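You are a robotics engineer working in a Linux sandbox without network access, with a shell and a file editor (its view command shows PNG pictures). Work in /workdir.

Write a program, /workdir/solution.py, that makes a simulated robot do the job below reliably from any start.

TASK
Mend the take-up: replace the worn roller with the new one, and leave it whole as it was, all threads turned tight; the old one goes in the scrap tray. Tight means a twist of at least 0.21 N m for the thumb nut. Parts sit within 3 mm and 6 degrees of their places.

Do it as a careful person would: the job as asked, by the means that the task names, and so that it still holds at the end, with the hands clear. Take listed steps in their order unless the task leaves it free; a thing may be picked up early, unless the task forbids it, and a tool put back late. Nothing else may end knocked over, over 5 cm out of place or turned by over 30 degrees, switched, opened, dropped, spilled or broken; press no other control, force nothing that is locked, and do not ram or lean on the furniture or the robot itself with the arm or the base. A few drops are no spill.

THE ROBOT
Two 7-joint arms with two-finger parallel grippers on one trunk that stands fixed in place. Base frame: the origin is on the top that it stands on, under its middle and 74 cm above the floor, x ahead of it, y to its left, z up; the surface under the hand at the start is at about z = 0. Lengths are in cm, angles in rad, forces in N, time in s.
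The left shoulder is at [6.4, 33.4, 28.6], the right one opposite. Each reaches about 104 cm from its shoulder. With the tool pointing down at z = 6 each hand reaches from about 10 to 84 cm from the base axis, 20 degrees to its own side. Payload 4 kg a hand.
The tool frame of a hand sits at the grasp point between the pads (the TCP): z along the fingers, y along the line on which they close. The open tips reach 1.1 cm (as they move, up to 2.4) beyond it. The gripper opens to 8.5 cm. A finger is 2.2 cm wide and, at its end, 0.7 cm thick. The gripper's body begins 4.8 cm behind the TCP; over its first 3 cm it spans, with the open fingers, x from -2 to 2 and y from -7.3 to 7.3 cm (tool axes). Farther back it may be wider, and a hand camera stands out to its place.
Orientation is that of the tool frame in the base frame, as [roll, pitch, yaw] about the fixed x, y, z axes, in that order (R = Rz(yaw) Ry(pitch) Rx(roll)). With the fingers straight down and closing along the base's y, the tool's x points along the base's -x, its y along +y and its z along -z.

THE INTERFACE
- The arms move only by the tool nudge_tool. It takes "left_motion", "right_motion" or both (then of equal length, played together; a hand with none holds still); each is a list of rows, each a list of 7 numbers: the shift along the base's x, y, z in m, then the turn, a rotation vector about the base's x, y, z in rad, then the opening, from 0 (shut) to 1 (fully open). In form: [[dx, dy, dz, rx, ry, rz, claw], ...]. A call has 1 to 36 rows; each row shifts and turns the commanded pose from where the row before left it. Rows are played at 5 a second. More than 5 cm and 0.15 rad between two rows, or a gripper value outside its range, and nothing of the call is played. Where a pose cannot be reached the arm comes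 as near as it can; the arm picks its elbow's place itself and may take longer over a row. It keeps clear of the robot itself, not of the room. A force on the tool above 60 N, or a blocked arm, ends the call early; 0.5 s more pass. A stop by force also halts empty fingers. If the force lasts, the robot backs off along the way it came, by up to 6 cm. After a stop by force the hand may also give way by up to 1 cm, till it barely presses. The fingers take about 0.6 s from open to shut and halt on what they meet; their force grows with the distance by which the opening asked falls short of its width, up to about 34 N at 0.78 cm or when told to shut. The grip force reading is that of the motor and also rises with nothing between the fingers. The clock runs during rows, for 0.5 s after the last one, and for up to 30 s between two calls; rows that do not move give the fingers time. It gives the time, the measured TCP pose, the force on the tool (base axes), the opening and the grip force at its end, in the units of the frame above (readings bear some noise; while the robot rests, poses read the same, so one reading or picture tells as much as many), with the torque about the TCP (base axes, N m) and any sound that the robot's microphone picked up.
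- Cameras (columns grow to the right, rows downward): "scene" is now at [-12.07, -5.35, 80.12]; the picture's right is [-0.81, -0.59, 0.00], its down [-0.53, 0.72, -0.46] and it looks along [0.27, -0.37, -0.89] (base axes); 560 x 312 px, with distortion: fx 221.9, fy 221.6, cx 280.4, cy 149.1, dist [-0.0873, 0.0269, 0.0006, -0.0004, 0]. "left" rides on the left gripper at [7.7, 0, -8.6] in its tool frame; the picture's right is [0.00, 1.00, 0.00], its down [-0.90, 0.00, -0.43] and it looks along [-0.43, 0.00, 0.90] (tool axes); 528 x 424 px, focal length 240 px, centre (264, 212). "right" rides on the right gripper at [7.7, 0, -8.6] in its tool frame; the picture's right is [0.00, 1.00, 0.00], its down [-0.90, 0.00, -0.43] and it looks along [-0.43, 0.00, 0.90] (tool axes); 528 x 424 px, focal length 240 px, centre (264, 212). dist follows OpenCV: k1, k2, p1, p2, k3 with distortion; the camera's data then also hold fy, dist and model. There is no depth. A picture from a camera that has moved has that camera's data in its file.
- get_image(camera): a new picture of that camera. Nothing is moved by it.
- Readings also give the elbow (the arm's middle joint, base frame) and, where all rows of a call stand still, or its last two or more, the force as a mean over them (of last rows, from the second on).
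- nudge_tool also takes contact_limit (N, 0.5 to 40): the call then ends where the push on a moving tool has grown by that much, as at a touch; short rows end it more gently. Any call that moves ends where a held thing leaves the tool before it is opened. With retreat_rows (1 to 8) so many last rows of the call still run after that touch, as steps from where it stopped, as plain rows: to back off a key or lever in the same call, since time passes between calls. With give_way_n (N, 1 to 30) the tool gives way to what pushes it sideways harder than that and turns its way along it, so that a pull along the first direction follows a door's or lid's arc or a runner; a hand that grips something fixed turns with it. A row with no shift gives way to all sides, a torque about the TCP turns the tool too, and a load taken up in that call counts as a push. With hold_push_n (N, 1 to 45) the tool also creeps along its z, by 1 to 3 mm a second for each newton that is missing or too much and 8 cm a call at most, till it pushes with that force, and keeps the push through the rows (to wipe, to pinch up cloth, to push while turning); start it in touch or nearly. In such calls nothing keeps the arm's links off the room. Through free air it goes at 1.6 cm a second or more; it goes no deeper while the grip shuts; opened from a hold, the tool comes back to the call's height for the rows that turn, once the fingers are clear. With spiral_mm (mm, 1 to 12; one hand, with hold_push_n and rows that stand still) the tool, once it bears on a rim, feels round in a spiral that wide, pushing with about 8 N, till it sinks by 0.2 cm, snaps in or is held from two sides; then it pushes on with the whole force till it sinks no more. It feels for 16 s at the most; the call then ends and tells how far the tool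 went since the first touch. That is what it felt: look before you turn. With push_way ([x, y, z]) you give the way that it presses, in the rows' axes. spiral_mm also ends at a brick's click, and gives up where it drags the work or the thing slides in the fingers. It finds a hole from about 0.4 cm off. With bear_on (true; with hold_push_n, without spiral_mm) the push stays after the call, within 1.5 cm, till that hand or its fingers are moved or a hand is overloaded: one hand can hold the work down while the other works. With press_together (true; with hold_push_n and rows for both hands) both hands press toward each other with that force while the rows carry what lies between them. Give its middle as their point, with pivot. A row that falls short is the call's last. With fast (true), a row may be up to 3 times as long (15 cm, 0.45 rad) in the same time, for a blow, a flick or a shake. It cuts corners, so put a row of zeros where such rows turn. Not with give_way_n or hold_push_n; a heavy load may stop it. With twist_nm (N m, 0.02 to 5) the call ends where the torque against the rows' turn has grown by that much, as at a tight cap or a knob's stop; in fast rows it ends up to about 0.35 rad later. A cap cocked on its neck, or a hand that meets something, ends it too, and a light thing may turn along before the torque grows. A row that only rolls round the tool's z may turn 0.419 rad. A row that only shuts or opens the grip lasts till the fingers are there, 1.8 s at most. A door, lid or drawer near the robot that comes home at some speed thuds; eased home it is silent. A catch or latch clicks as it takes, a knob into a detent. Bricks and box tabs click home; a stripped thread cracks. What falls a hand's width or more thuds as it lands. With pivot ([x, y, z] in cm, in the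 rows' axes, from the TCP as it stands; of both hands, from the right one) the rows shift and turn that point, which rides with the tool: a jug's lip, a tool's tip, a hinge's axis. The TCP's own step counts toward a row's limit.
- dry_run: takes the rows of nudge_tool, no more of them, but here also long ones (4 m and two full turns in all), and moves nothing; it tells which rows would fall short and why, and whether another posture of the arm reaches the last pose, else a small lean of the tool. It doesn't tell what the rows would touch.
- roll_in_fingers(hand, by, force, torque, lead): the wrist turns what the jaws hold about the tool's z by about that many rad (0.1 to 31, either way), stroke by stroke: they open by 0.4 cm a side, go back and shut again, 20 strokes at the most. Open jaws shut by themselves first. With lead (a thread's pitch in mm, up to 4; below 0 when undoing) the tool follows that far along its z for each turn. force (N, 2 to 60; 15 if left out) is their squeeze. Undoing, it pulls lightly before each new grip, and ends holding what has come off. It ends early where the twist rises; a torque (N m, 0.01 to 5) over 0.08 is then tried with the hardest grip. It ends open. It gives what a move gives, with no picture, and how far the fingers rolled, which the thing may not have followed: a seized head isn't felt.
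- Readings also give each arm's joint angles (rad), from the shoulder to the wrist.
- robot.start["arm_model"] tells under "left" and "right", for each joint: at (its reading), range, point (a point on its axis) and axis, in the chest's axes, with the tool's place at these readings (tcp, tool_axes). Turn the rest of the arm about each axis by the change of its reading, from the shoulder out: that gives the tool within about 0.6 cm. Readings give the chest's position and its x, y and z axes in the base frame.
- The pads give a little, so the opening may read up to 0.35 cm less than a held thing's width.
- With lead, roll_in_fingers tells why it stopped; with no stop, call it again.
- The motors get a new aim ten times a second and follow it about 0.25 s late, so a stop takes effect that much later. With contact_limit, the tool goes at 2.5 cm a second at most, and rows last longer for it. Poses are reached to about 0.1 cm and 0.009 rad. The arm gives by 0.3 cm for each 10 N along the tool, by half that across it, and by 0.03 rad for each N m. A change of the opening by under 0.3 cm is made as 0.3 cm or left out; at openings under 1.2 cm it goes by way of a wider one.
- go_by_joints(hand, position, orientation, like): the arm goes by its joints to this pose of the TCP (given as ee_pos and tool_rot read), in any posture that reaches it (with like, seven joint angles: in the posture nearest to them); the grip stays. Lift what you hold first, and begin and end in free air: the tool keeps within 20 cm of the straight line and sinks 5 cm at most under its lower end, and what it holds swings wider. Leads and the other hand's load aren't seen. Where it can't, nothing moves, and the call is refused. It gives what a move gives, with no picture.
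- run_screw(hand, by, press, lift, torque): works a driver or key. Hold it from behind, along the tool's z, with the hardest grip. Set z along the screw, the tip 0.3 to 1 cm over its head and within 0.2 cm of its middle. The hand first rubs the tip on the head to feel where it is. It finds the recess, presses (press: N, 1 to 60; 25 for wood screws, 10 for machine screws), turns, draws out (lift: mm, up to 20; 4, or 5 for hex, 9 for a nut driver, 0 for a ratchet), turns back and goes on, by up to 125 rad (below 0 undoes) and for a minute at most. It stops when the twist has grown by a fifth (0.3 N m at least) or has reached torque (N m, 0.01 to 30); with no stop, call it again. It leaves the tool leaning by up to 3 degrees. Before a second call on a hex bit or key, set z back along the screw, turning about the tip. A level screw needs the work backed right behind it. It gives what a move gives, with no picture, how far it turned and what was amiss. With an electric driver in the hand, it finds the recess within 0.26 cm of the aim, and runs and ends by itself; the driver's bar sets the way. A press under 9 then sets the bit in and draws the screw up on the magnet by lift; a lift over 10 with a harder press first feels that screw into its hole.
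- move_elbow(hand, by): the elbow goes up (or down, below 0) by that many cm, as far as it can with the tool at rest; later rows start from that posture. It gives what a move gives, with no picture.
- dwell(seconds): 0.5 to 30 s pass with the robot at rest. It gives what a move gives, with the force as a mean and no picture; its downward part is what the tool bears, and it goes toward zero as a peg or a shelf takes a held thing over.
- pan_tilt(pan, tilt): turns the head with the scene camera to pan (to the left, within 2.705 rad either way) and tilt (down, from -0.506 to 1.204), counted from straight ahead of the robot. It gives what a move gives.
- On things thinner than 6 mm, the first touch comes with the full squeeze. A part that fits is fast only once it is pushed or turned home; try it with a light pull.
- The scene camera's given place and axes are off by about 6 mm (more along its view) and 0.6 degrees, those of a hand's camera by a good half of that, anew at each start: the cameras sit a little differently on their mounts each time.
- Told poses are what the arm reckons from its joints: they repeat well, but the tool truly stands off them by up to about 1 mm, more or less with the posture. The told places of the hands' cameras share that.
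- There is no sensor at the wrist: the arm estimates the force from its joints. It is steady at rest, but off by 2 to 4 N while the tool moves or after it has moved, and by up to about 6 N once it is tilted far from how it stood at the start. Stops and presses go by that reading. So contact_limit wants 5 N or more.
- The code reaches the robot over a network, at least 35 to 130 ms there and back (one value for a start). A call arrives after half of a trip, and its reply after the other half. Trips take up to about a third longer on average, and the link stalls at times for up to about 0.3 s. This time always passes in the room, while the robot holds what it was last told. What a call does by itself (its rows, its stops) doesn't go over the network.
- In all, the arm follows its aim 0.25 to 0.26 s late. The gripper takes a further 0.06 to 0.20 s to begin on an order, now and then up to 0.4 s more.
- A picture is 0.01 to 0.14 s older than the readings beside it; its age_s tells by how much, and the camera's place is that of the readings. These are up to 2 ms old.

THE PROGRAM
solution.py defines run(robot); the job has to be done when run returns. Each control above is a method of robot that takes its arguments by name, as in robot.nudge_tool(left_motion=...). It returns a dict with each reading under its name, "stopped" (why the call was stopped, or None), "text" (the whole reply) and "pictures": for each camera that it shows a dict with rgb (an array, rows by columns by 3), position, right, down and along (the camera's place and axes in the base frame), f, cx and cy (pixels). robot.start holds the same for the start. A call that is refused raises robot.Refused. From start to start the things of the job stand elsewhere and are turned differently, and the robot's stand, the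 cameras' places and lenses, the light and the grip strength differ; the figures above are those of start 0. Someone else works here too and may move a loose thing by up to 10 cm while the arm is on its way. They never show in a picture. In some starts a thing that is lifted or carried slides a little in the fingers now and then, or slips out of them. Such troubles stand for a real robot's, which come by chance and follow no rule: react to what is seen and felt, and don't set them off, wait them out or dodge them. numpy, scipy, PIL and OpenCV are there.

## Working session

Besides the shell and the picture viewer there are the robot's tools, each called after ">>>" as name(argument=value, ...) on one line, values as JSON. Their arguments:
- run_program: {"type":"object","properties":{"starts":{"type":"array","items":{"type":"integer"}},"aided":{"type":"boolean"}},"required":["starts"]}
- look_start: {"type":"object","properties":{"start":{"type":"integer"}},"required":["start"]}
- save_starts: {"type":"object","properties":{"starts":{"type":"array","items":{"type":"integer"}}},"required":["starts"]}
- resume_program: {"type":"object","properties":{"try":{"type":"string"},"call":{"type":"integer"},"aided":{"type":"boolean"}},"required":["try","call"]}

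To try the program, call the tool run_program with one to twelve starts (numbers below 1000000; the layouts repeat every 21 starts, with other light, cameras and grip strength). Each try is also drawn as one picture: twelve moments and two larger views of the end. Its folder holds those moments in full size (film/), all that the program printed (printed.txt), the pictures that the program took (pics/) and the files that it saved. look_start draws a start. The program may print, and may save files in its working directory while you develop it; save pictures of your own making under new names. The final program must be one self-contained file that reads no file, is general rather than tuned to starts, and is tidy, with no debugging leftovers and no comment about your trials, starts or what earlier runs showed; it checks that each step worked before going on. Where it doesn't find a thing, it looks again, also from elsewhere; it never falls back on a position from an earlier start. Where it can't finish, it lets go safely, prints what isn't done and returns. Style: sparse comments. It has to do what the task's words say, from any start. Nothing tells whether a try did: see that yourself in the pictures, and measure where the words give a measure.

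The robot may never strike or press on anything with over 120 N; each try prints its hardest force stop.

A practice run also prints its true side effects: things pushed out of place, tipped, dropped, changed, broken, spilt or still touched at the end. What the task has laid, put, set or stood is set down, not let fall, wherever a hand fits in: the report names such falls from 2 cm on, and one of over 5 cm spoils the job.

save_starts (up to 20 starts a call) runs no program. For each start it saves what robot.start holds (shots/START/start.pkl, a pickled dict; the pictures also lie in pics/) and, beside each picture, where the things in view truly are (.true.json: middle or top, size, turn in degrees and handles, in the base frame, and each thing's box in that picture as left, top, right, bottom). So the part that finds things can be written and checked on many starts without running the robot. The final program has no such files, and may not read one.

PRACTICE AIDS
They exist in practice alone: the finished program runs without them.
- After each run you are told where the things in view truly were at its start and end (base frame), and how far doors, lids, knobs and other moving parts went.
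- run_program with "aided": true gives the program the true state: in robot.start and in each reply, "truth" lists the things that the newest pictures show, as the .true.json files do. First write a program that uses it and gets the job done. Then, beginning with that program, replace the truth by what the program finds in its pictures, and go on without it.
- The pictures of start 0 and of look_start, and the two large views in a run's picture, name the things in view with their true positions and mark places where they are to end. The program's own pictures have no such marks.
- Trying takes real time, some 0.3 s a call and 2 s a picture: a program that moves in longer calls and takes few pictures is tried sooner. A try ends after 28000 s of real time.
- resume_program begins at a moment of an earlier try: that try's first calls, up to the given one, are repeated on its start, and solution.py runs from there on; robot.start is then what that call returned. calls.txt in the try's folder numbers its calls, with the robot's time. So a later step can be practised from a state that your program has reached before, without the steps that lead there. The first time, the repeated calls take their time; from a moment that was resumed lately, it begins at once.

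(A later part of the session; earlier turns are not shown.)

```bash
cd /workdir; cat src/d_arm.py src/e_cell.py
```

```text
# ---------------------------------------------------------------- moving an arm

FULL_OPENING = 8.5


def to_state(T):
    """Place, turn about the vertical and lean: straight lines in these keep a load level."""
    R = T[:3, :3] @ DOWN
    x, y, z, w = Rotation.from_matrix(R).as_quat()
    yaw = wrap(2 * np.arctan2(z, w))
    return np.r_[T[:3, 3], yaw, rotvec(flat(0, 0, 0, -yaw)[:3, :3] @ R)[:2]]


def to_poses(states):
    T = np.tile(np.eye(4), (len(states), 1, 1))
    turn = Rotation.from_rotvec(states[:, 3:4] * UP)
    lean = Rotation.from_rotvec(np.c_[states[:, 4:], np.zeros(len(states))])
    T[:, :3, :3], T[:, :3, 3] = (turn * lean).as_matrix() @ DOWN, states[:, :3]
    return T


def between(a, b, step, turn):
    d = b - a
    angle = abs(d[3]) + np.linalg.norm(d[4:])
    count = int(np.ceil(max(np.linalg.norm(d[:3]) / step, angle / turn, 1e-6)))
    return a + d * np.linspace(0, 1, count + 1)[1:, None]


def apart(a, b):
    return np.linalg.norm((a - b) * (1, 1, 1, 7, 20, 20), axis=-1)


def arrives(states, goal):
    return len(states) > 0 and apart(states[-1], goal) < 1e-6


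def search(start, ends, advance, rng):
    """Grow random trees from the start and from the ends until they meet."""
    trees = [[start]], [[end] for end in ends]

    def grow(tree, target):
        branch = tree[apart(np.array([branch[-1] for branch in tree]), target).argmin()]
        states = advance(branch[-1], target)
        if len(states) > 1 or arrives(states, target):
            tree.append(branch + [states[-1 if arrives(states, target) else -2]])
            return tree[-1]
        return None

    for i in range(500):
        tree, other = trees[i % 2], trees[1 - i % 2]
        target = tree[rng.integers(len(tree))][-1] + rng.normal(0, (9, 9, 7, 1.0, 0.12, 0.12))
        target[2], target[4:] = min(target[2] + 4, 48), target[4:] * rng.uniform(0.3, 1)
        first = grow(tree, target)
        second = first and grow(other, first[-1])
        if second and arrives(second, first[-1]):
            return (first + second[-2::-1])[::1 - 2 * (i % 2)]
    return None


def shortened(path, advance):
    short, i = [path[0]], 0
    while i < len(path) - 1:
        i = next((k for k in range(len(path) - 1, i + 1, -1) if arrives(advance(path[i], path[k]), path[k])), i + 1)
        short.append(path[i])
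    return short


class Arm:
    def __init__(self, cell, side):
        self.cell, self.side = cell, side
        model = cell.robot.start["arm_model"][side]
        joints = np.array(model["point"])
        self.shoulder = np.array([*joints[0, :2], joints[1, 2]]) + cell.reading["chest position"]
        self.upper, self.fore, self.wrist = np.linalg.norm(
            np.diff([joints[1], joints[3], joints[5], model["tcp"]], axis=0), axis=1)
        self.column = Shape([rod(2, (0, self.shoulder[2] + 4), 6.4, at=self.shoulder * (1, 1, 0), drawn=False)])
        self.claw = float(np.clip(self.width / FULL_OPENING, 0, 1))
        self.load, self.failed = None, []
        self.camera_fix = np.eye(4)
        self.rest = self.tool

    def read(self, name):
        return np.array(self.cell.reading[f"{self.side}_{name}"], float)

    @property
    def tool(self):
        return pose(self.read("ee_pos"), Rotation.from_euler("xyz", self.read("tool_rot")).as_rotvec())

    where = tool

    @property
    def width(self):
        return float(self.read("gripper_width"))

    def body(self, at_rest=False):
        T = self.rest if at_rest else self.tool
        elbow = self.posture(T[None])[0][0] if at_rest else self.read("elbow")
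        wrist = carry(T, -self.wrist * UP)
        return Shape([limb(self.shoulder, elbow, 5.8), limb(elbow, wrist, 5.5),
                      limb(wrist, carry(T, -11 * UP), 5.0), limb(*carry(T, corners((0,), (-3.5, 3.5), (-3,))), 4.5),
                      limb(*carry(T, corners((3, 7.6), (0,), (-9.8,))), 2.0)])

    # ---- what the arm can do, reckoned for its elbow-up posture

    def posture(self, T):
        """Elbow, wrist and the slack (about cm) to the nearest joint limit, for each pose."""
        x, z = T[:, :3, 0], T[:, :3, 2]
        wrist = T[:, :3, 3] - self.wrist * z
        span = np.linalg.norm(wrist - self.shoulder, axis=1)
        along = unit(wrist - self.shoulder)
        side = unit(np.cross(UP, along))
        foot = np.clip((span ** 2 + self.upper ** 2 - self.fore ** 2) / (2 * span), -self.upper, self.upper)
        elbow = (self.shoulder + along * foot[:, None]
                 + np.cross(along, side) * np.sqrt(self.upper ** 2 - foot ** 2)[:, None])
        fore = unit(wrist - elbow)
        hinge = unit(np.cross(fore, z))
        bend = np.arccos(np.clip((fore * z).sum(1), -1, 1))
        roll = np.arctan2((x * hinge).sum(1), (x * np.cross(z, hinge)).sum(1))
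        swing = np.arctan2(along[:, 1], along[:, 0]) * np.sign(self.shoulder[1])
        slack = np.min([span - 25.2, self.upper + self.fore - 1.2 - span, 20 * (1.95 - bend), 20 * (bend - 0.2),
                        20 * (2.9 - np.abs(roll)), 20 * (2.9 - swing), 40 * (swing + 1.95),
                        20 * (hinge * side).sum(1), np.linalg.norm((wrist - self.shoulder)[:, :2], axis=1) - 15], 0)
        return elbow, wrist, slack

    def clearance(self, T, obstacles, width, load=None, table=True):
        """The least distance (up to 5) from hand, forearm and load to anything, for each pose."""
        balls = hand_balls(width)
        if load is not None:
            balls = np.vstack([balls, np.c_[load, np.zeros(len(load))]])
        points = carry(T, balls[:, :3])
        elbow, wrist, _ = self.posture(T)
        forearm = wrist[:, None] + (elbow - wrist)[:, None] * np.linspace(0.2, 1, 5)[:, None]
        points, radii = np.concatenate([points, forearm], 1), np.r_[balls[:, 3], [5.0] * 5]
        least = np.minimum((points[..., 2] - radii).min(1), 5) if table else np.full(len(T), 5.0)
        for shape, place in obstacles:
            least = np.minimum(least, (shape.distance(carry(inv(place), points), radii + 5) - radii).min(1))
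        return least

    def own_load(self):
        return None if self.load is None else carry(self.load.T, self.load.bulk)

    # ---- playing rows

    def rows(self, poses, claw=None):
        """Rows through these poses from the first on, without piling up rounding errors."""
        poses = np.array(poses)
        shifts = np.diff((poses[:, :3, 3] - poses[0, :3, 3]).round(2), axis=0) / 100
        turns = rotvec(poses[1:, :3, :3] @ poses[:-1, :3, :3].transpose(0, 2, 1))
        return np.c_[shifts, turns, np.full(len(shifts), self.claw if claw is None else claw)].tolist()

    def still(self, count=1):
        return [[0.0] * 6 + [self.claw]] * count

    def closing(self, width):
        return [[0.0] * 6 + [float(np.clip(width / FULL_OPENING, 0, 1))]]

    def turning(self, angle, rise=0.0, claw=0.0):
        count = int(abs(angle) / 0.4) + 1
        heights = np.diff(np.linspace(0, rise, count + 1).round(2)) / 100
        return [[0, 0, z, 0, 0, angle / count, claw] for z in heights]

    def play(self, rows, **options):
        """True if all rows were played."""
        for i in range(0, len(rows), 36):
            reply = self.cell.call("nudge_tool", **{f"{self.side}_motion": rows[i:i + 36]}, **options)
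            self.claw = rows[i:i + 36][-1][6]
            if self.load and (self.width < self.load.width - 1 or "left the tool" in (reply["stopped"] or "")):
                raise Setback(f"the {self.let_go().name} slipped out of the fingers")
            if reply["stopped"] or "out of reach" in reply["text"]:
                return False
        return True

    def let_go(self):
        part, self.load = self.load, None
        part.put(part.where)
        return part

    def set_opening(self, width):
        self.play(self.closing(width))

    def line(self, goal, step=2.0, start=None):
        a, b = to_state(self.tool if start is None else start), to_state(goal)
        b[3] = a[3] + wrap(b[3] - a[3])
        return self.rows(to_poses(np.vstack([a, between(a, b, step, 0.12)])))

    def slide(self, goal, step=2.0, **options):
        return self.play(self.line(goal, step), **options)

    def settle(self, goal, within=0.04, arm=2.0):
        """Work the tool onto a pose; `arm` is how far from the TCP the error counts."""
        for _ in range(6):
            T = self.tool
            off = np.linalg.norm((goal[:3, 3] - T[:3, 3]) * (1, 1, 0.3))
            if off < within and arm * np.linalg.norm(rotvec(inv(T) @ goal)) < within:
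                return
            self.play(self.line(goal, 1.0) + self.still())

    # ---- routes

    def routes(self, goal):
        """Clear routes to a pose as lists of states: over the top if that will do, else found by search."""
        a, b = to_state(self.tool), to_state(goal)
        obstacles, load = self.cell.obstacles(self), self.own_load()
        width = max(self.width, self.claw * FULL_OPENING)

        def measure(states):
            T = to_poses(states)
            return np.stack([self.clearance(T, obstacles, width, load), self.posture(T)[2]])

        def advance(p, q):
            """The states from p toward q as far as they keep the margin, which narrows at the ends."""
            states = between(p, q, 1.5, 0.1)
            away = np.linalg.norm(states[:, None, :3] - np.stack([a, b])[:, :3], axis=2)
            narrowed = at_ends - 0.2 + np.where(at_ends < 0, 0.3, 0.1) * away
            allowed = np.minimum([[margin], [0.0]], narrowed.min(2))
            return states[np.cumprod((measure(states) >= allowed).all(0)) > 0]

        at_ends = measure(np.stack([a, b]))[:, None]
        if at_ends[..., 1].min() < -0.4:
            return
        ends = [b + 2 * np.pi * turns * np.eye(6)[3] for turns in (-1, 0, 1)]
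        ends = sorted((end for end in ends if abs(end[3] - a[3]) < 2.6 * np.pi), key=lambda end: apart(a, end))
        for margin in (2.0, 1.0, 0.4):
            for rise, end in itertools.product((0, 4, 8, 14, 22), ends):
                z = max(a[2], b[2]) + rise
                path = [a, np.r_[a[:2], z, a[3:]], np.r_[end[:2], z, end[3:]], end]
                if z < 50 and all(arrives(advance(p, q), q) for p, q in zip(path, path[1:])):
                    yield shortened(path, advance)
                    break
            for _ in range(2):
                path = search(a, ends, advance, self.cell.rng)
                if path is None:
                    break
                yield shortened(path, advance)

    def reaches(self, states):
        """Ask the robot whether the arm can go through these states."""
        fine = [states[:1]] + [between(p, q, 15, 0.7) for p, q in zip(states, states[1:])]
        rows = self.rows(to_poses(np.vstack(fine)))
        try:
            return "every row is in reach" in self.cell.robot.dry_run(**{f"{self.side}_motion": rows})["text"]
        except self.cell.robot.Refused:
            return False

    def go(self, goal, then=()):
        """Go to a pose round all obstacles; False, unmoved, unless it and those in `then` are in reach."""
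        for path in itertools.islice(self.routes(goal), 6):
            check = np.array([path[-1], *map(to_state, then)])
            check[:, 3] = np.unwrap(check[:, 3])
            if not self.reaches([*path[:-1], *check]):
                continue
            states = [path[0]]
            for p, q in zip(path, path[1:]):
                leg = between(p, q, 3.0 if self.load else 4.0, 0.14)
                before = leg[-2] if len(leg) > 1 else p
                states += [*leg[:-1], 0.3 * before + 0.7 * q, q, q]
            if not self.play(self.rows(to_poses(np.array(states)))) and gap(self.tool, goal) > 1:
                raise Setback(f"the {self.side} arm was stopped on its way")
            return True
        self.failed.append(then[0] if len(then) else goal)
        return False


# ---------------------------------------------------------------- knowing where things are

# How far a pose may be from where it is expected: shifts, then turns.
ON_BENCH = np.array([0.6, 0.6, 0.1, 0.004, 0.004, 0.06])
IN_FRAME = np.array([0.15, 0.15, 0.3, 0.03, 0.03, 0.03])
IN_TRAY = np.array([0.6, 0.6, 0.3, 0.02, 0.02, 0.06])
IN_HAND = np.array([0.35, 0.1, 0.3, 0.03, 0.08, 0.02])
CAMERA_MOUNT = np.array([0.35, 0.35, 0.5, 0.008, 0.008, 0.008])
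LIKELY, FAIR, GOOD, SURE = 0.5, 0.62, 0.72, 0.8
AHEAD = np.array([22.0, 0.0, 0.0])
GROUND = np.insert(np.dstack(np.meshgrid(*[np.arange(-80.0, 81)] * 2)), 2, 0, axis=2)


def look_up(chart, points):
    """What a chart of the ground holds at these points."""
    column, row = np.moveaxis(np.clip(np.rint(points - GROUND[0, 0]).astype(int), 0, len(GROUND) - 1), -1, 0)[:2]
    return chart[row, column]


def best(*finds):
    return max(finds, key=lambda find: find[0])


class Cell:
    """The robot, the things round it, and the looking that keeps track of them."""

    def __init__(self, robot):
        self.robot, self.reading = robot, robot.start
        self.arms = [Arm(self, "left"), Arm(self, "right")]
        self.fixtures = [(shape, np.eye(4)) for shape in [mast_shape()] + [arm.column for arm in self.arms]]
        self.wall = []
        self.frame, self.tray = Thing("take-up", frame_shape()), Thing("scrap tray", tray_shape())
        self.leaflet = Thing("leaflet", leaflet_shape(), period=2 * np.pi)
        self.worn, self.new = roller("worn roller", "brown", 3.7), roller("new roller", "blue", 3.7)
        self.steel, self.bar = roller("steel roller", "shiny", 7.9), bridge_bar()
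        self.nuts = [thumb_nut("first thumb nut", -1), thumb_nut("second thumb nut", 1)]
        self.parts = [self.new, self.worn, self.steel, self.bar, *self.nuts]
        self.things = [self.leaflet, self.frame, self.tray, *self.parts]
        for part in self.parts[1:]:
            part.T, part.holder = part.seat, self.frame
        self.bench_votes = np.zeros(GROUND.shape[:2], np.float32)
        self.rng = np.random.default_rng(0)

    def call(self, control, **arguments):
        self.reading = getattr(self.robot, control)(**arguments)
        return self.reading

    def other(self, arm):
        return self.arms[arm is self.arms[0]]

    def placed(self, *skip):
        """Shape and pose of each thing whose place is known."""
        return [(t.shape, t.where) for t in self.things if t.known and t not in skip]

    def obstacles(self, arm, *skip, at_rest=False):
        return self.fixtures + self.wall + [(self.other(arm).body(at_rest), np.eye(4))] + self.placed(arm.load, *skip)

    def model(self, thing):
        """What to look for: the take-up goes with the parts that are in it."""
        if thing is not self.frame:
            return thing
        members = [(part.shape, part.T) for part in self.parts if part.holder is thing]
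        return Thing(thing.name, joined([(thing.shape, np.eye(4))] + members))

    def screens(self, thing):
        inside = [part for part in self.parts if part.holder is thing]
        return self.placed(thing, *inside)
< truncated lines 333-359 >
..., FULL_OPENING) > 2.5)
        best = {}
        for (yaw, *_), tool in zip(itertools.compress(options, good), T[good]):
            eye = carry(tool, np.array([7.7, 0, -8.6]))
            if all(shape.depth(carry(inv(at), eye), carry(inv(at), point[None])).min() > 0.8 for shape, at in obstacles):
                best.setdefault(yaw, tool)
        return list(best.values())

    def take_turn(self, arm):
        """Make room for an arm by sending the other one to its rest."""
        other = self.other(arm)
        if gap(other.tool, other.rest) > 3 and not other.go(other.rest):
            raise Setback(f"the {other.side} arm cannot get out of the way")

    def look_at(self, point, distance):
        """A picture of a point from whichever hand can get a view of it, from farther off if need be."""
        arms = sorted(self.arms, key=lambda a: gap(a.tool, pose(point)) + 30 * (gap(a.tool, a.rest) < 3))
        for farther, arm in itertools.product((0, 6, 14), arms):
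            views = self.views(arm, point, distance + farther)
            views.sort(key=lambda T: abs(np.linalg.norm(rotvec(inv(arm.tool) @ T)) - 0.9) + self.rng.uniform(0, 1))
            if views:
                self.take_turn(arm)
                if any(arm.go(view) for view in views[:4]):
                    return self.shoot(arm)
        return None

    def map_bench(self, shots):
        for shot in shots:
            uv, depth = shot.project(GROUND)
            seen = shot.shows(uv, depth, cv2.erode(shot.depths(self.placed()), np.ones((3, 3))))
            self.bench_votes += np.minimum(sample(shot.signs["bench"], uv), 0.6) * seen

    def bench_margins(self):
        """How far each place is from the end of what was seen as bench or lies between things on it."""
        feet = np.vstack([carry(T, shape.corners) for shape, T in self.fixtures + self.placed()])
        sides = ConvexHull(feet[feet[:, 2] < 1, :2]).equations
        between_things = (GROUND[..., :2] @ sides[:, :2].T + sides[:, 2]).max(-1) < 1
        bench = np.uint8(between_things | (cv2.medianBlur(self.bench_votes, 5) > 0.2))
        pieces = cv2.connectedComponents(cv2.morphologyEx(bench, cv2.MORPH_OPEN, np.ones((7, 7))))[1]
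        return cv2.distanceTransform(np.uint8(pieces == np.median(pieces[between_things])), cv2.DIST_L2, 5)

    # ---- finding things

    def fit(self, thing, guess, shot, screens, spread, axes=np.eye(4), tries=5):
        """The likeness and pose of the best fit from a guess and from poses round it."""
        found, middle = (0.0, guess), pose(guess[:3, 3], rotvec(axes))
        for i in range(tries):
            off = self.rng.normal(0, spread) * (i > 0)
            for start in middle @ pose(off[:3], off[3:]) @ inv(middle) @ guess @ thing.spins:
                T = refine(thing.shape, start, [shot], screens, spread, axes=axes)[0]
                found = best(found, (shot.likeness(thing.shape, T, screens), T))
            if found[0] > SURE:
                break
        return found

    def possible(self, thing, T):
        """True if a thing at this pose rests on something and is not inside anything."""
        gaps, core = (heights(carry(T, size * thing.shape.sparse[:, :3]), self.screens(thing)) for size in (1, 0.4))
        alone = all(gap(T, nut.where) > 3 for nut in self.nuts if thing in self.nuts and nut is not thing)
        return alone and gaps.min() < 0.9 and (gaps < -0.5).mean() < 0.06 and (core < 0).mean() < 0.3

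    def fit_loose(self, thing, guess, shot, askew, tries=5):
        """The likeness and pose of a thing that nothing holds, lying flat or askew."""
        model, screens = self.model(thing), self.screens(thing)
        if askew:
            likeness, T = self.fit(model, guess, shot, screens, np.r_[0.5, 0.5, 0.5, 0.3 * thing.looseness], guess, tries)
        else:
            likeness, T = self.fit(model, thing.resting(guess), shot, screens, ON_BENCH, tries=tries)
        T = thing.upright(T) if askew else thing.resting(T)
        return (likeness - 0.07 * askew) * (thing not in self.parts or self.possible(thing, T)), T

    def match(self, thing, shot):
        """The likeness and pose of a thing near where it is thought to be."""
        if thing.holder is self.frame:
            return self.at_home(thing, shot)
        if thing.holder is None:
            found = self.fit_loose(thing, thing.T, shot, False)
            if thing in self.parts and (thing.askew or found[0] < SURE):
                return best(found, self.fit_loose(thing, thing.T, shot, True))
            return found
        fit = functools.partial(self.fit, thing, thing.where, shot, self.placed(thing), axes=thing.holder.where)
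        found = fit(IN_TRAY if thing.holder is self.tray else IN_HAND)
        if found[0] < SURE:
            likeness, T = fit(np.r_[0.15 * thing.size, 3 * IN_HAND[1:]], tries=16)
            return best(found, (likeness - 0.05, T))
        return found

    def at_home(self, part, shot):
        """The likeness and pose of a part in its place in the take-up."""
        home = part.where if part.holder is self.frame else self.frame.T @ part.slot
        likeness, T = self.fit(part, home, shot, self.placed(part), IN_FRAME, self.frame.T)
        return likeness * (gap(T, home) < 0.6 and T[2, 2] > np.cos(0.1)), T

    def track(self, thing, shot, least=LIKELY):
        """Bring a thing's pose up to date; False if the picture does not show it near there."""
        likeness, T = self.match(thing, shot)
        if thing in self.nuts:  # its turn about its own axis is of no account
            T = pose(T[:3, 3], onto(thing.where[:3, 2], T[:3, 2])) @ pose(turn=rotvec(thing.where))
        if likeness > least and thing.holder is not self.frame:
            thing.put(T, thing.holder)
        return likeness > least

    def still_there(self, thing, shot):
        before = thing.where
        return self.track(thing, shot) and gap(before, thing.where) < 1.5

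    def adopt(self, thing, T):
        if thing.known and thing.period == np.pi and T[:3, 0] @ thing.where[:3, 0] < 0:
            T = T @ flat(0, 0, 0, np.pi)
        thing.put(T)
        if thing in self.parts and self.tray.known:
            if (np.abs(carry(inv(self.tray.T) @ T, thing.bulk)) < self.tray.shape.high + (0, 0, 2.5)).all():
                thing.put(T, self.tray)

    def spot(self, thing, shots, around, radius):
        """Search pictures for a thing that stands on the bench."""
        model, finds = self.model(thing), [(0, None)]
        for shot in shots:
            for score, guess in shot.candidates(model, self.screens(thing), around, radius):
                likeness, T = self.fit_loose(thing, guess, shot, False, 3)
                finds.append((likeness * (likeness > LIKELY) * (0.5 + 0.5 * score), T))
                if likeness > SURE:
                    break
        score, T = best(*finds)
        if score > 0:
            self.adopt(thing, T)
        return score > 0

    def sweep(self, thing, shots, hands=True):
        """New pictures, with their aims, of wherever a thing could be hidden from these and from each other."""
        focus = next((t.where[:3, 3] for t in (thing, self.frame) if t.known), AHEAD)
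        unseen = GROUND[::4, ::4].reshape(-1, 3) + 2 * UP
        unseen = unseen[np.linalg.norm(unseen - AHEAD, axis=1) < 62]
        unseen = unseen[distances(unseen, self.fixtures + self.wall + self.screens(thing)) > 1]
        for attempt in range(30):
            for shot in shots:
                uv, depth = shot.project(unseen)
                nearest = cv2.erode(shot.depths(self.screens(thing)), np.ones((5, 5)))
                unseen = unseen[~(shot.shows(uv, depth, nearest) & (thing.size * shot.f > 18 * depth))]
            if attempt == 2:
                yield from ((self.glance(point), point) for point in np.insert(ring(35, 4), 2, 0, axis=1))
            if not len(unseen):
                return
            near = np.linalg.norm(unseen[:, None] - unseen, axis=2) < 10
            point = unseen[(np.log(near.sum(1)) - np.linalg.norm(unseen - focus, axis=1) / 6).argmax()]
            unseen = unseen[np.linalg.norm(unseen - point, axis=1) > 5]
            shot = self.look_at(point, 18 + thing.size) if hands else self.glance(point)
            shots = [shot] if shot else []
            yield from ((shot, point) for shot in shots)

    def find(self, thing, shots, hands=True):
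        """Search these pictures for a thing that stands on the bench, then look round for it."""
        area = (thing.where[:3, 3], 30) if thing.known else (AHEAD, 62)
        if not self.spot(thing, shots, *area):
            if not any(self.spot(thing, [shot], *area) for shot, _ in self.sweep(thing, shots, hands)):
                raise Trouble(f"the {thing.name} is nowhere to be seen")

    def traces(self, part, shot, around, radius):
        """Likenesses and poses at which a picture may show a lost part, the best first."""
        screens = self.screens(part)
        finds = [best((0.6 * score, guess), self.fit_loose(part, guess, shot, False, 3))
                 for score, guess in shot.candidates(part, screens, around, radius)]
        if gap(shot.camera, pose(around)) < 55:
            finds += [best(*[self.fit_loose(part, part.upright(guess), shot, askew, 1) for askew in (False, True)])
                      for guess in shot.askew_candidates(part, screens, around, radius, self.rng)]
        self.map_bench([shot])
        bench = cv2.dilate(self.bench_margins(), np.ones((int(part.size) + 5,) * 2))
        finds = [(likeness - 0.15 * (look_up(bench, T[:3, 3]) == 0), T) for likeness, T in finds
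                 if np.linalg.norm((T[:3, 3] - around)[:2]) < radius]
        return sorted(finds, key=lambda find: -find[0])

    def confirm(self, part, likeness, T):
        """Take closer looks at a trace of a part; True if two pictures show it lying the same way."""
        for _ in range(4):
            shot, before, last = self.look_at(T[:3, 3], 10 + part.size), likeness, T
            likeness, T = best((0, None), *self.traces(part, shot, T[:3, 3], 6) if shot else [])
            if likeness < LIKELY:
                break
            if min(likeness, before) > FAIR and likeness + before > 2 * GOOD:
                if gap(T, last) < 2 and ((T @ part.rolls)[:, :3, 2] @ last[:3, 2]).max() > 0.85:
                    self.adopt(part, T)
                    return True
        return False

    def hunt(self, part, first):
        """Find a part that has slipped or been moved, wherever and however it lies."""
        tried = []
        for shot, point in itertools.chain([(first, part.where[:3, 3])], self.sweep(part, [first])):
            if self.at_home(part, shot)[0] > (LIKELY if part.holder is self.frame else GOOD):
                part.put(part.where if part.holder is self.frame else self.frame.T @ part.slot, self.frame)
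                return
            for likeness, T in self.traces(part, shot, point, max(30, 0.6 * gap(shot.camera, pose(point)))):
                if likeness > 0.33 + 0.25 * sum(gap(T, other) < 4 for other in tried):
                    tried.append(T)
                    if self.confirm(part, likeness, T):
                        return
                    if len(tried) % 3 == 0:
                        break
        raise Trouble(f"the {part.name} is nowhere to be seen")

    def calibrate(self, arm, thing):
        """Learn how a hand's camera sits on its mount from views round a thing; True if they agree."""
        shape, shots, yaws, places = self.model(thing).shape, [], [], []
        self.take_turn(arm)
        for _ in range(4):
            views = self.views(arm, carry(thing.T, (shape.low + shape.high) / 2), 15)
            views = [T for T in views if all(abs(wrap(heading(T) - yaw)) > 1.1 for yaw in yaws)]
            views.sort(key=lambda T: 9 * (1 + T[2, 2]) + 0.2 * abs(wrap(heading(T) - heading(arm.tool))))
            if not any(arm.go(view) for view in views[:4]):
                break
            shots.append(self.shoot(arm))
            if not self.spot(thing, shots[-1:], thing.T[:3, 3], 4):
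                self.find(thing, shots[-1:])
                return False
            yaws.append(heading(arm.tool))
            places.append(thing.T[:3, 3])
        if len(shots) < 2:
            return False
        screens, guess = self.screens(thing), pose(np.mean(places, 0), rotvec(thing.T))
        T, fix = refine(shape, guess, shots, screens, (1, 1, 0.03, 0.001, 0.001, 0.1),
                        (12, 9, 9, 6, 6, 4, 3, 2, 2), camera_spread=CAMERA_MOUNT)
        for shot in shots:
            shot.camera = shot.camera @ fix
        if min(shot.likeness(shape, T, screens) for shot in shots) < FAIR:
            return False
        thing.T, arm.camera_fix = T, arm.camera_fix @ fix
        for other in (self.leaflet, self.new):
            self.track(other, max(shots, key=lambda s: len(s.edges(other.shape, other.T, self.screens(other))[0])))
        self.map_bench(shots)
        return True

    def survey(self):
        pictures = self.robot.start["pictures"]
        shots = [self.develop(pictures["scene"], None)] + [self.develop(pictures[a.side], a) for a in self.arms]
        self.find(self.leaflet, shots, hands=False)
        self.wall = self.wall_behind(self.leaflet)
        self.find(self.frame, shots, hands=False)
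        for arm in self.arms:
            arm.rest = self.resting_pose(arm)
        self.find(self.tray, shots)
        self.find(self.new, shots)
        if abs(wrap(heading(self.new.T) - heading(self.frame.T))) > np.pi / 2:
            self.new.T = self.new.T @ flat(0, 0, 0, np.pi)
        self.map_bench(shots)

    def wall_behind(self, leaflet):
        """Nothing is known to be free behind the leaflet, but for the room the hands start in."""
        balls = hand_balls(FULL_OPENING)
        hands = max((carry(inv(leaflet.T) @ a.tool, balls[:, :3])[:, 1] + balls[:, 3]).max() for a in self.arms)
        back, top = leaflet.shape.high[1:]
        return [(Shape([box((-150, 150), (back - 2, 60), (0, top - 2), drawn=False),
                        box((-150, 150), (max(back, hands + 1), 60), (0, 150), drawn=False)]), leaflet.T)]

    def resting_pose(self, arm):
        """A pose high up near the arm's start, well clear of the take-up and of the other arm."""
        start = arm.tool
        steps = np.arange(-24, 25, 4)
        T = np.array([tool_pose((x, y, 38), yaw) for x in start[0, 3] + steps for y in start[1, 3] + steps
                      for yaw in np.arange(0, 2 * np.pi, np.pi / 6)])
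        room = np.minimum(arm.posture(T)[2], arm.clearance(T, self.obstacles(arm), FULL_OPENING))
        apart = np.linalg.norm(T[:, :2, 3] - self.frame.T[:2, 3], axis=1)
        outward = (T[:, :2, 0] * unit(T[:, :2, 3] - arm.shoulder[:2])).sum(1)
        return T[(5 * np.minimum(room, 4) + 0.2 * np.minimum(apart, 60) - 0.1 * np.linalg.norm(T[:, :3, 3] - start[:3, 3], axis=1) + outward).argmax()]
```

```bash
cd /workdir; cat src/f_job.py
```

```text
# ---------------------------------------------------------------- the job

class Goal:
    """Poses where a part may go: in a base thing's frame, or on the bare bench."""

    def __init__(self, poses, base=None, costs=0.0):
        self.poses, self.base = np.array(poses).reshape(-1, 4, 4), base
        self.costs = np.zeros(len(self.poses)) + costs

    @property
    def where(self):
        return self.poses if self.base is None else self.base.T @ self.poses


class Job(Cell):
    def __init__(self, robot):
        super().__init__(robot)
        self.worker, self.taken = None, []

    # ---- choosing arms, grasps and places

    def stand_off(self, part, base):
        """How far the open hand backs away from a part to look at it."""
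        return 8.0 if base is not self.frame else max(8.0, 16.5 - part.seat[2, 3])

    def leaning(self, arm, part, tools, base):
        """The cost of the hand's lean at each of these tool poses; inf where it is too much."""
        tilt = np.arccos(np.clip(-tools[:, 2, 2], -1, 1))
        cost = 6 * tilt + 6 * np.abs(tools[:, 2, 1]) + 30 * np.maximum(tilt - 0.45, 0) * (base is self.frame)
        good = (tilt < 1) & (np.abs(tools[:, 2, 1]) < 0.45)
        over_bench = arm.clearance(tools[good], [], part.width) + 0.4 * (part is arm.load)
        good[good] = over_bench > (0.55 if base is self.tray else 0.15)
        return np.where(good, cost, np.inf)

    def effort(self, arm, part, tools, base, shut=False):
        """How awkward it is to hold a part at each of these tool poses; inf where it cannot be done."""
        back = pose(-UP * self.stand_off(part, base))
        cost = self.leaning(arm, part, tools, base)
        good = cost < np.inf
        slack = np.minimum(arm.posture(tools[good])[2], arm.posture(tools[good] @ back)[2])
        cost[good] += 0.4 * np.maximum(3 - slack, 0)
        good[good] = slack + 0.35 * (part is arm.load) > 0
        lifted = [p for p in self.parts if base is self.frame and p.holder is base and p.T[2, 3] > part.seat[2, 3] + 2]
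        obstacles = self.obstacles(arm, part, *lifted, at_rest=True)
        room = np.minimum(*[arm.clearance(T[good], obstacles, 0 if shut else part.width + 2.2, table=False)
                            for T in (tools, tools @ back)])
        cost[good] += 1.5 * np.maximum(2.5 - room, 0) + 30 * np.maximum(0.8 - room, 0) * (base is None)
        good[good] = room + 0.4 * (part is arm.load) > (0.3 if base else 0.1)
        failures = sum(np.linalg.norm((tools - T)[:, :3] * (1, 1, 1, 0.15), axis=(1, 2)) < 0.6 for T in arm.failed)
        return np.where(good & (failures < 3), cost + 4 * failures, np.inf)

    def room(self, part):
        """A measure of how far points are from all other things."""
        return functools.partial(distances, members=self.fixtures + self.wall + self.placed(part), within=7)

    def cramped(self):
        """For each place, how much of the bench round it lies in narrow gaps between tall things."""
        tall = self.fixtures + [(self.frame.shape, self.frame.T)]
        gaps = np.sort([distances(GROUND + 9 * UP, [member], 12) for member in tall], 0)
        return cv2.blur(np.float32((gaps[0] > 0) & (gaps[0] + gaps[1] < 13)), (19, 19))

    def free_places(self, part, attitudes=None):
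        """Bare places on the bench: those that are near, roomy and far from its edge cost least."""
        margins, room = self.bench_margins(), self.room(part)
        places = GROUND[::2, ::2][margins[::2, ::2] > 4]
        places = places[(room(places + UP) > 3) & (np.linalg.norm(places - self.frame.T[:3, 3], axis=1) < 42)]
        turns = [flat(0, 0, 0, yaw) @ rest for rest in attitudes or [part.rest] for yaw in np.arange(12) * np.pi / 6]
        T = np.tile(turns, (len(places), 1, 1))
        T[:, :3, 3] += np.repeat(places, len(turns), 0)
        T = self.rng.permutation(T)[:9000]
        outline = carry(T, part.outline)
        free, edge = room(outline).min(1), look_up(margins, outline).min(1)
        way = np.linalg.norm(T[:, :2, 3] - part.where[:2, 3], axis=1)
        cost = 0.12 * way + 0.4 * np.maximum(4.5 - free, 0) ** 2 + 0.12 * np.maximum(11 - edge, 0) ** 2
        cost += 25 * look_up(self.cramped(), outline).mean(1)
        good = (free > 1.6) & (edge > 3)
        return Goal(T[good], costs=cost[good] + self.crowding(part, T[good]))

    def crowding(self, part, poses):
        """The cost of lying on or near the places that are booked for other parts or proved to be taken."""
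        booked = [(other.shape, other.booked) for other in self.parts if other.booked is not None and other is not part]
        free = [shape.distance(carry(inv(T), carry(poses, part.outline)), 0).min(1) for shape, T in booked + self.taken]
        return sum(np.maximum(4.5 - room, 0) ** 2 for room in free)

    def best_grasps(self, arm, part, start, end, count):
        """Grasps that suit one of the start's poses and one of the end's attitudes, and their costs."""
        some = np.argsort(start.costs + self.rng.uniform(0, 6, len(start.costs)))[:30]
        cost = np.min([start.costs[i] + self.effort(arm, part, start.where[i] @ part.grasps, start.base)
                       for i in some], 0) + part.grasp_costs * (1 + (end.base is self.frame))
        attitudes = end.where[np.unique(end.where[:, 2].round(2) + 0.0, axis=0, return_index=True)[1]]
        both = cost + np.min([self.leaning(arm, part, T @ part.grasps, end.base) for T in attitudes], 0)
        return [(part.grasps[i], cost[i]) for i in np.argsort(both)[:count] if both[i] < np.inf]

    def moves(self, part, start, end, count=20):
        """For each of the end's poses the easiest way between it and the start: cost, arm and grasp."""
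        cost, ways = np.full(len(end.poses), np.inf), np.empty(len(end.poses), object)
        for arm in [self.worker] if self.frame in (start.base, end.base) else self.arms:
            for grasp, first in self.best_grasps(arm, part, start, end, count) if len(start.poses) and len(cost) else []:
                total = first + end.costs + 3 * (arm is not self.worker)
                useful = total < np.minimum(cost, cost.min() + 15)
                total[useful] += self.effort(arm, part, end.where[useful] @ grasp, end.base)
                for i in np.flatnonzero(useful & (total < cost)):
                    cost[i], ways[i] = total[i], (arm, grasp)
        return cost, ways

    def plan(self, part, goal):
        """Arm, grasp and goal of the next move: straight there, or to a place for changing the grasp."""
        here = Goal(part.T, part.holder)
        cost, ways = self.moves(part, here, goal, 60 if goal.base else 20)
        if (goal.base or part.topples) and cost.min(initial=np.inf) > 14:
            stops = self.free_places(part, part.lying(part.topples))
            stops.costs, first_ways = self.moves(part, here, stops)
            total = self.moves(part, goal, stops)[0]
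            if total.min(initial=np.inf) < cost.min(initial=np.inf) - 4:
                cost, ways, goal = total, first_ways, stops
        if cost.min(initial=np.inf) == np.inf:
            return None, None, None
        return *ways[cost.argmin()], Goal(goal.poses[cost.argmin()], goal.base)

    def plan_push(self, part):
        """Arm, tool pose and stroke for pushing a part into the open, and over if it stands on edge."""
        middle, bulk = part.where[:3, 3], carry(part.where, part.bulk)
        room, margins = self.room(part), self.bench_margins()
        height = max(bulk[np.linalg.norm((bulk - middle)[:, :2], axis=1) < 3.1, 2].max() - 1, 0.5)
        tools = np.array([tool_pose(height * UP, yaw, pitch) @ pose(-tip_reach(0) * UP)
                          for yaw in np.arange(16) * np.pi / 8 for pitch in (0, -0.3, 0.3, -0.6, 0.6, -0.9, 0.9)])
        options = [(-np.inf, None)]
        for way, length in itertools.product(np.insert(ring(1, 24), 2, 0, axis=1), (6, 3)):
            free = np.array([room(bulk + share * length * way).min() for share in (0, 0.3, 0.6, 1)])
            edge = look_up(margins, bulk + length * way).min()
            after = min(self.effort(arm, part, pose(length * way) @ part.where @ part.grasps, None).min() for arm in self.arms)
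            cost = (min(after, self.rng.uniform(20, 26)) + 0.12 * max(11 - edge, 0) ** 2 - 0.5 * free.sum()
                    - 4 * abs(way @ part.where[:3, 2]) + 20 * max(min(free[0], 0.5) - free.min(), 0))
            line = middle - np.arange(2, 11, 0.25)[:, None] * way
            behind = line[(distances(line, [(part.shape, part.where)]) > 1.9).argmax()]
            starts, stroke = flat(*behind[:2]) @ tools, (length + 1) * way
            for arm in self.arms:
                total = cost + sum(self.effort(arm, part, T, None, shut=True) for T in (starts, pose(stroke) @ starts))
                options.append((-total.min(), (arm, starts[total.argmin()], stroke)))
        plan = best(*options)[1]
        if plan is None or part.holder:
            raise Trouble(f"no arm can take the {part.name} where it has to go")
        return plan

    def book_places(self):
        """Share out the bench beforehand, so that no part takes the only place that suits another."""
        options, trials = {}, []
        for part in self.parts[1:]:
            places = self.free_places(part)
            cost = places.costs = self.moves(part, Goal(part.T, part.holder), places)[0]
            if part is self.worn:
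                cost = np.minimum(self.moves(part, self.in_tray(part), places)[0], cost + 30)
            if (cost < np.inf).any():
                options[part] = places.poses[cost < np.inf], cost[cost < np.inf]
        for _ in range(60):
            total = 0.0
            for part in self.rng.permutation(list(options)):
                poses, cost = options[part]
                cost = cost + self.crowding(part, poses)
                i = (cost + self.rng.uniform(0, 3, len(cost))).argmin()
                part.booked, total = poses[i], total + cost[i]
            trials.append((total, {part: part.booked for part in options}))
            for part in options:
                part.booked = None
        for part, place in min(trials, key=lambda trial: trial[0])[1].items():
            part.booked = place

    # ---- picking up and setting down

    def back_off(self, arm, by):
        arm.slide(arm.tool @ pose(-by * UP), 1.5)

    def withdraw(self, arm):
        """If the fingers are at a part, open them and back away from it."""
        part = min((p for p in self.parts if p.known), key=lambda p: gap(arm.tool, p.where), default=None)
        if part and gap(arm.tool, part.where) < 7.5:
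            arm.set_opening(max(part.width + 2.2, arm.width))
            self.back_off(arm, self.stand_off(part, part.holder))

    def approach(self, arm, part, grasp, then=()):
        """Bring the open fingers round a part, checking on the way that the part is there."""
        self.take_turn(arm)
        arm.set_opening(part.width + 2.2)
        back = pose(-UP * self.stand_off(part, part.holder))
        if not arm.go(part.where @ grasp @ back, [part.where @ G for G in (grasp, *then)]):
            raise Setback(f"the {arm.side} arm cannot get at the {part.name}")
        start = arm.tool
        for distance in (3.5, 0):
            shot = self.shoot(arm)
            if not all(self.still_there(thing, shot) for thing in (part.holder, part) if thing):
                arm.slide(start, 1.5)
                raise Setback(f"the {part.name} is not where it was")
            tool = part.where @ grasp
            arm.settle(tool @ pose(-gap(arm.tool, tool) * UP), 0.1)
            tool = tool @ pose(-distance * UP)
            arm.slide(tool, 0.45, contact_limit=7)
            if gap(arm.tool, tool) > 0.4:
                arm.failed.append(part.where @ grasp)
                arm.slide(start, 1.5)
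                raise Setback(f"the fingers met something on their way to the {part.name}")

    def grip(self, arm, part, then=(), **options):
        arm.play(arm.closing(0) + list(then), **options)
        if abs(arm.width - part.width) > 0.45:
            raise Setback(f"the fingers missed the {part.name}")

    def clear_height(self, part, base):
        """The height of a part's middle at which it is free of what it rests in."""
        return (STUD_TOP + 1.5 if base is self.frame else 5.0 if base else 2.5) - part.shape.low[2]

    def lift(self, arm, part):
        """Lift the gripped part clear; False, with the part left in its place, if it holds fast."""
        base, start, where = part.holder, arm.tool, part.where
        part.put(where, arm)
        part.T[1, 3], arm.load = 0, part
        limit = 6 if part in self.nuts else 14
        rise = max(self.clear_height(part, base) - where[2, 3], 2)
        while rise < 15 and distances(carry(raised(where, rise), part.bulk), self.placed(part)).min() < 0.8:
            rise += 1
        top = raised(start, rise)
        if arm.slide(raised(start, 0.9), 0.15, contact_limit=limit) and arm.slide(top, 0.5, contact_limit=limit + 4):
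            return True
        arm.slide(start, 0.3, contact_limit=10)
        arm.let_go().put(where, base)
        return False

    def aim(self, arm, part, goal):
        """Look at the held part and at what it goes into; returns the tool pose that puts it there."""
        shot = self.shoot(arm)
        if not self.track(part, shot, FAIR) and goal.base is self.frame:
            raise Setback(f"it does not show how the {part.name} sits in the fingers")
        if goal.base and not (self.track(goal.base, shot) or self.spot(goal.base, [shot], goal.base.T[:3, 3], 14)):
            raise Setback(f"the {goal.base.name} is not where it was")
        tool = goal.where[0] @ inv(part.T)
        if goal.base and self.effort(arm, part, tool[None], goal.base)[0] == np.inf:
            raise Setback(f"the {part.name} sits badly in the fingers")
        return tool

    def set_down(self, arm, part, goal):
        """Carry the held part to its goal, lower it there until it rests and let go."""
        seated, height = goal.base is self.frame, goal.where[0][2, 3]
        tool = goal.where[0] @ inv(part.T)
        for _ in range(3):
            if not arm.go(raised(tool, max(self.clear_height(part, goal.base) - height, 2)), [tool]):
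                raise Setback(f"the {arm.side} arm cannot bring the {part.name} to its place")
            tool, before = self.aim(arm, part, goal), tool
            if gap(tool, before) < 1.5:
                break
        over = part.entry + 0.5 - height if seated else 0.8
        for attempt in range(6 if seated else 1):
            arm.slide(raised(tool, over), 1.0, contact_limit=10)
            if seated:
                tool = self.aim(arm, part, goal)
                tool[:2, 3] += 0.05 * np.sqrt(attempt) * np.array([np.cos(2.4 * attempt), np.sin(2.4 * attempt)])
                arm.settle(raised(tool, over))
            if self.lower(arm, tool, 0.3 if seated else 0.8):
                return self.release(arm, part, goal)
            arm.slide(raised(tool, over + 0.5 + 2 * (not seated)), 1.0)
        self.taken += [(part.shape, goal.where[0])] * (goal.base is None)
        raise Setback(f"the {part.name} did not go down into its place")

    def lower(self, arm, tool, leeway):
        """Lower until the part bears; True if it got as far as it should."""
        for limit in (6, 9):
            left = arm.tool[2, 3] - tool[2, 3]
            rows = np.r_[[-0.4] * int(max(left - 0.4, 0) / 0.4), [-0.12] * 10]
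            if limit == 6 and left > 2:
                rows = np.r_[[-0.2] * 8, rows[4:]]
            arm.play([[0, 0, z / 100, 0, 0, 0, arm.claw] for z in rows], contact_limit=limit)
            if arm.tool[2, 3] - tool[2, 3] < leeway:
                return True
        return False

    def release(self, arm, part, goal):
        """Open, back away and check that the part stays."""
        arm.let_go().put(goal.where[0] if goal.base is self.frame else part.where, goal.base)
        arm.set_opening(part.width + 1.6)
        self.back_off(arm, self.stand_off(part, goal.base))
        shot = self.shoot(arm)
        if not all(self.still_there(thing, shot) for thing in (goal.base, part) if thing):
            raise Setback(f"the {part.name} did not stay where it was put")

    def push(self, part):
        """Shove a part that no grasp suits with the tips of the shut fingers."""
        arm, tool, stroke = self.plan_push(part)
        back = pose(-8 * UP)
        self.take_turn(arm)
        arm.set_opening(0)
        if not arm.go(tool @ back, [tool, pose(stroke) @ tool]):
            raise Setback(f"the {arm.side} arm cannot get at the {part.name}")
        if arm.slide(tool, 0.4, contact_limit=7):
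            arm.slide(pose(stroke) @ tool, 0.4, contact_limit=10)
        shift = (arm.tool - tool)[:3, 3] * (1, 1, 0)
        part.put(pose(0.85 * shift) @ part.where)
        arm.slide(pose(0.85 * shift) @ tool @ back, 1.0)
        self.hunt(part, self.shoot(arm))

    def put_aside(self, arm):
        """Set the held part down flat, or else as it hangs in an upright hand."""
        part = arm.load
        for _ in range(5):
            hanging = tool_pose((0, 0, 0), 0) @ part.T
            lowest = min(carry(hanging, part.shape.corners)[:, 2].min(), -tip_reach(part.width))
            for attitudes in part.lying(part.topples), [pose((hanging[2, 3] - lowest) * UP, rotvec(hanging))]:
                places = self.free_places(part, attitudes)
                cost = places.costs + self.effort(arm, part, places.poses @ inv(part.T), None)
                if cost.min(initial=np.inf) < np.inf:
                    break
            else:
                break
            try:
                return self.set_down(arm, part, Goal(places.poses[cost.argmin()]))
            except Setback:
                if not arm.load:
                    raise
        raise Trouble(f"there is no place to put the {part.name}")

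    def recover(self, part):
        """After a setback: empty the hands, and make sure where the part and its holder are."""
        for arm in self.arms:
            if arm.load:
                return self.put_aside(arm)
            self.withdraw(arm)
        shot = self.shoot(min(self.arms, key=lambda a: gap(a.tool, part.where)))
        if part.holder and not self.track(part.holder, shot):
            self.find(part.holder, [shot])
        if not self.still_there(part, shot):
            self.hunt(part, shot)

    def lies_well(self, part):
        return self.room(part)(carry(part.T, part.bulk)).min() > 1

    def move(self, part, target):
        """Bring a part to the goal that `target` gives, by way of the bench if need be."""
        for _ in range(9):
            goal = target(part)
            if part.holder is goal.base and (goal.base or self.lies_well(part)):
                return
            if part.topples:
                goal = self.free_places(part, part.lying(part.topples - 1))
            arm, grasp, stop = self.plan(part, goal)
            if arm is None:
                self.push(part)
                continue
            self.approach(arm, part, grasp)
            self.grip(arm, part)
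            if not self.lift(arm, part):
                raise Setback(f"the {part.name} is stuck")
            self.set_down(arm, part, stop)
        raise Trouble(f"the {part.name} could not be brought to its place")

    def in_tray(self, part):
        poses = [flat(x, 0, 0.4, yaw) @ part.rest for x in (0, -1.5, 1.5) for yaw in (0, np.pi)]
        return Goal(poses, self.tray, [abs(T[0, 3]) for T in poses])

    def in_frame(self, part):
        if part in self.nuts:
            return Goal([part.slot @ flat(0, 0, 0, a) for a in np.arange(12) * np.pi / 6], self.frame)
        return Goal([part.seat, part.seat @ flat(0, 0, 0, np.pi)], self.frame, (0, 8))

    # ---- turning the nuts

    def take_nut(self, nut, sense):
        """Put the open fingers round a nut on its stud; returns the stroke that they can turn it by.

        A stroke is a whole number of the nut's lobes and a half, so that it shows if the nut follows.
        """
        arm, step = self.worker, nut.period / 6
        grasps = np.array([inv(nut.where) @ tool_pose(nut.where[:3, 3] + 1.7 * UP, i * step) for i in range(48)])
        cost = self.effort(arm, nut, nut.where @ grasps, self.frame)
        for count in (21, 15, 9, 3):
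            worst = np.max([np.roll(cost, -sense * i) for i in range(count + 1)], 0)
            if worst.min() < (3 if count > 9 else np.inf):
                first, *then = grasps[(worst.argmin() + sense * np.arange(0, count + 1, 3)) % 48]
                self.approach(arm, nut, first, then)
                return sense * count * step
        raise Trouble(f"there is no room to turn the {nut.name}")

    def turn_nut(self, nut, stroke, **options):
        """One stroke with the fingers shut, following the thread; returns how far they turned."""
        def rise(angle):
            return float(np.clip(nut.proud + PITCH * angle / (2 * np.pi), 0, THREAD) - nut.proud)

        arm, before = self.worker, heading(self.worker.tool)
        self.grip(arm, nut, arm.turning(stroke, rise(stroke), claw=0), **options)
        turned = wrap(heading(arm.tool) - before) if self.reading["stopped"] else stroke
        nut.T = raised(nut.T, rise(turned))
        return turned

    def swing_back(self, nut, turned):
        arm = self.worker
        opening = arm.closing(nut.width + 1.2)
        arm.play(opening + arm.turning(-turned, claw=opening[0][6]))

    def take_off(self, nut):
        if nut.holder is not self.frame:
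            return self.move(nut, self.free_places)
        stroke = self.take_nut(nut, 1)
        for _ in range(int(2 * np.pi * (THREAD / PITCH + 2) / stroke)):
            turned = self.turn_nut(nut, stroke)
            if nut.proud > THREAD - 0.001 and self.lift(self.worker, nut):
                return self.put_aside(self.worker)
            self.swing_back(nut, turned)
        raise Setback(f"the {nut.name} does not come off")

    def run_down(self, nut, stroke):
        """Turn a nut down its thread; True once the twist rises well past what counts as tight."""
        for _ in range(int(2 * np.pi * (THREAD / PITCH + 3) / -stroke)):
            turned = self.turn_nut(nut, stroke, twist_nm=1.25 * TIGHT)
            tight = "torque" in (self.reading["stopped"] or "") and nut.proud < 0.25
            self.swing_back(nut, turned)
            if tight:
                return True
        return False

    def stands_fast(self, nut, stroke):
        """Turn on with the hardest grip; True once the nut is seen to stay on its seat as the fingers slip."""
        seen = []
        for _ in range(12):
            likeness, T = self.match(nut, self.shoot(self.worker))
            seen = seen[-2:] + [(heading(T), T[2, 3])] if likeness > LIKELY else []
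            if len(seen) == 3:
                yaws, heights = np.transpose(seen)
                if np.abs(wrap(np.diff(yaws), nut.period)).max() < 0.15:
                    return np.median(heights) < nut.seat[2, 3] + 0.35
            self.swing_back(nut, self.turn_nut(nut, stroke))
        return False

    def screw_on(self, nut):
        self.move(nut, self.in_frame)
        stroke = self.take_nut(nut, -1)
        if not (self.run_down(nut, stroke) and self.stands_fast(nut, stroke)):
            raise Setback(f"the {nut.name} does not get tight")
        self.back_off(self.worker, 8)

    # ---- from start to end

    def persist(self, action, part=None):
        """Do a step, and after each setback take stock and go on with it."""
        for arm in self.arms:
            arm.failed.clear()
        for attempt in range(10):
            try:
                if part is None:
                    return action()
                if attempt:
                    self.recover(part)
                action(part)
                part.booked = None
                return None
            except Setback as setback:
                print(f"Trying again: {setback}.")
        raise Trouble("the step went wrong too often")

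    def prepare(self):
        self.worker = max(self.arms, key=lambda arm: np.linalg.norm((arm.shoulder - self.frame.T[:3, 3])[:2]))
        if not self.calibrate(self.worker, self.frame):
            raise Setback("there is no clear view of the take-up")
        self.calibrate(self.other(self.worker), self.tray)
        self.book_places()

    def steps(self):
        def to(target):
            return lambda part: self.move(part, target)

        yield "find the things", self.survey
        yield "take a close look at them", functools.partial(self.persist, self.prepare)
        for text, action, parts in [("take off the {}", self.take_off, self.nuts),
                                    ("take out the {}", to(self.free_places), [self.bar, self.steel]),
                                    ("put the {} in the scrap tray", to(self.in_tray), [self.worn]),
                                    ("put in the {}", to(self.in_frame), [self.new, self.steel, self.bar]),
                                    ("screw the {} on tight", self.screw_on, self.nuts[::-1])]:
            for part in parts:
                yield text.format(part.name), functools.partial(self.persist, action, part)

    def stand_down(self, arm):
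        """Empty a hand and take it clear."""
        with contextlib.suppress(Trouble):
            if arm.load:
                self.put_aside(arm)
        if arm.load:
            arm.slide(raised(arm.tool, -arm.tool[2, 3]), 0.5, contact_limit=6)
            arm.let_go()
        self.withdraw(arm)
        arm.go(arm.rest)


def run(robot):
    job = Job(robot)
    steps = list(job.steps())
    try:
        while steps:
            steps[0][1]()
            steps.pop(0)
        print("The take-up is mended.")
    except (Trouble, robot.Refused) as trouble:
        print(f"Stopped: {trouble}. Not done: {'; '.join(name for name, _ in steps)}.")
    for arm in job.arms:
        try:
            job.stand_down(arm)
        except (Trouble, robot.Refused) as trouble:
            print(f"The {arm.side} arm did not get back to its rest: {trouble}.")
```

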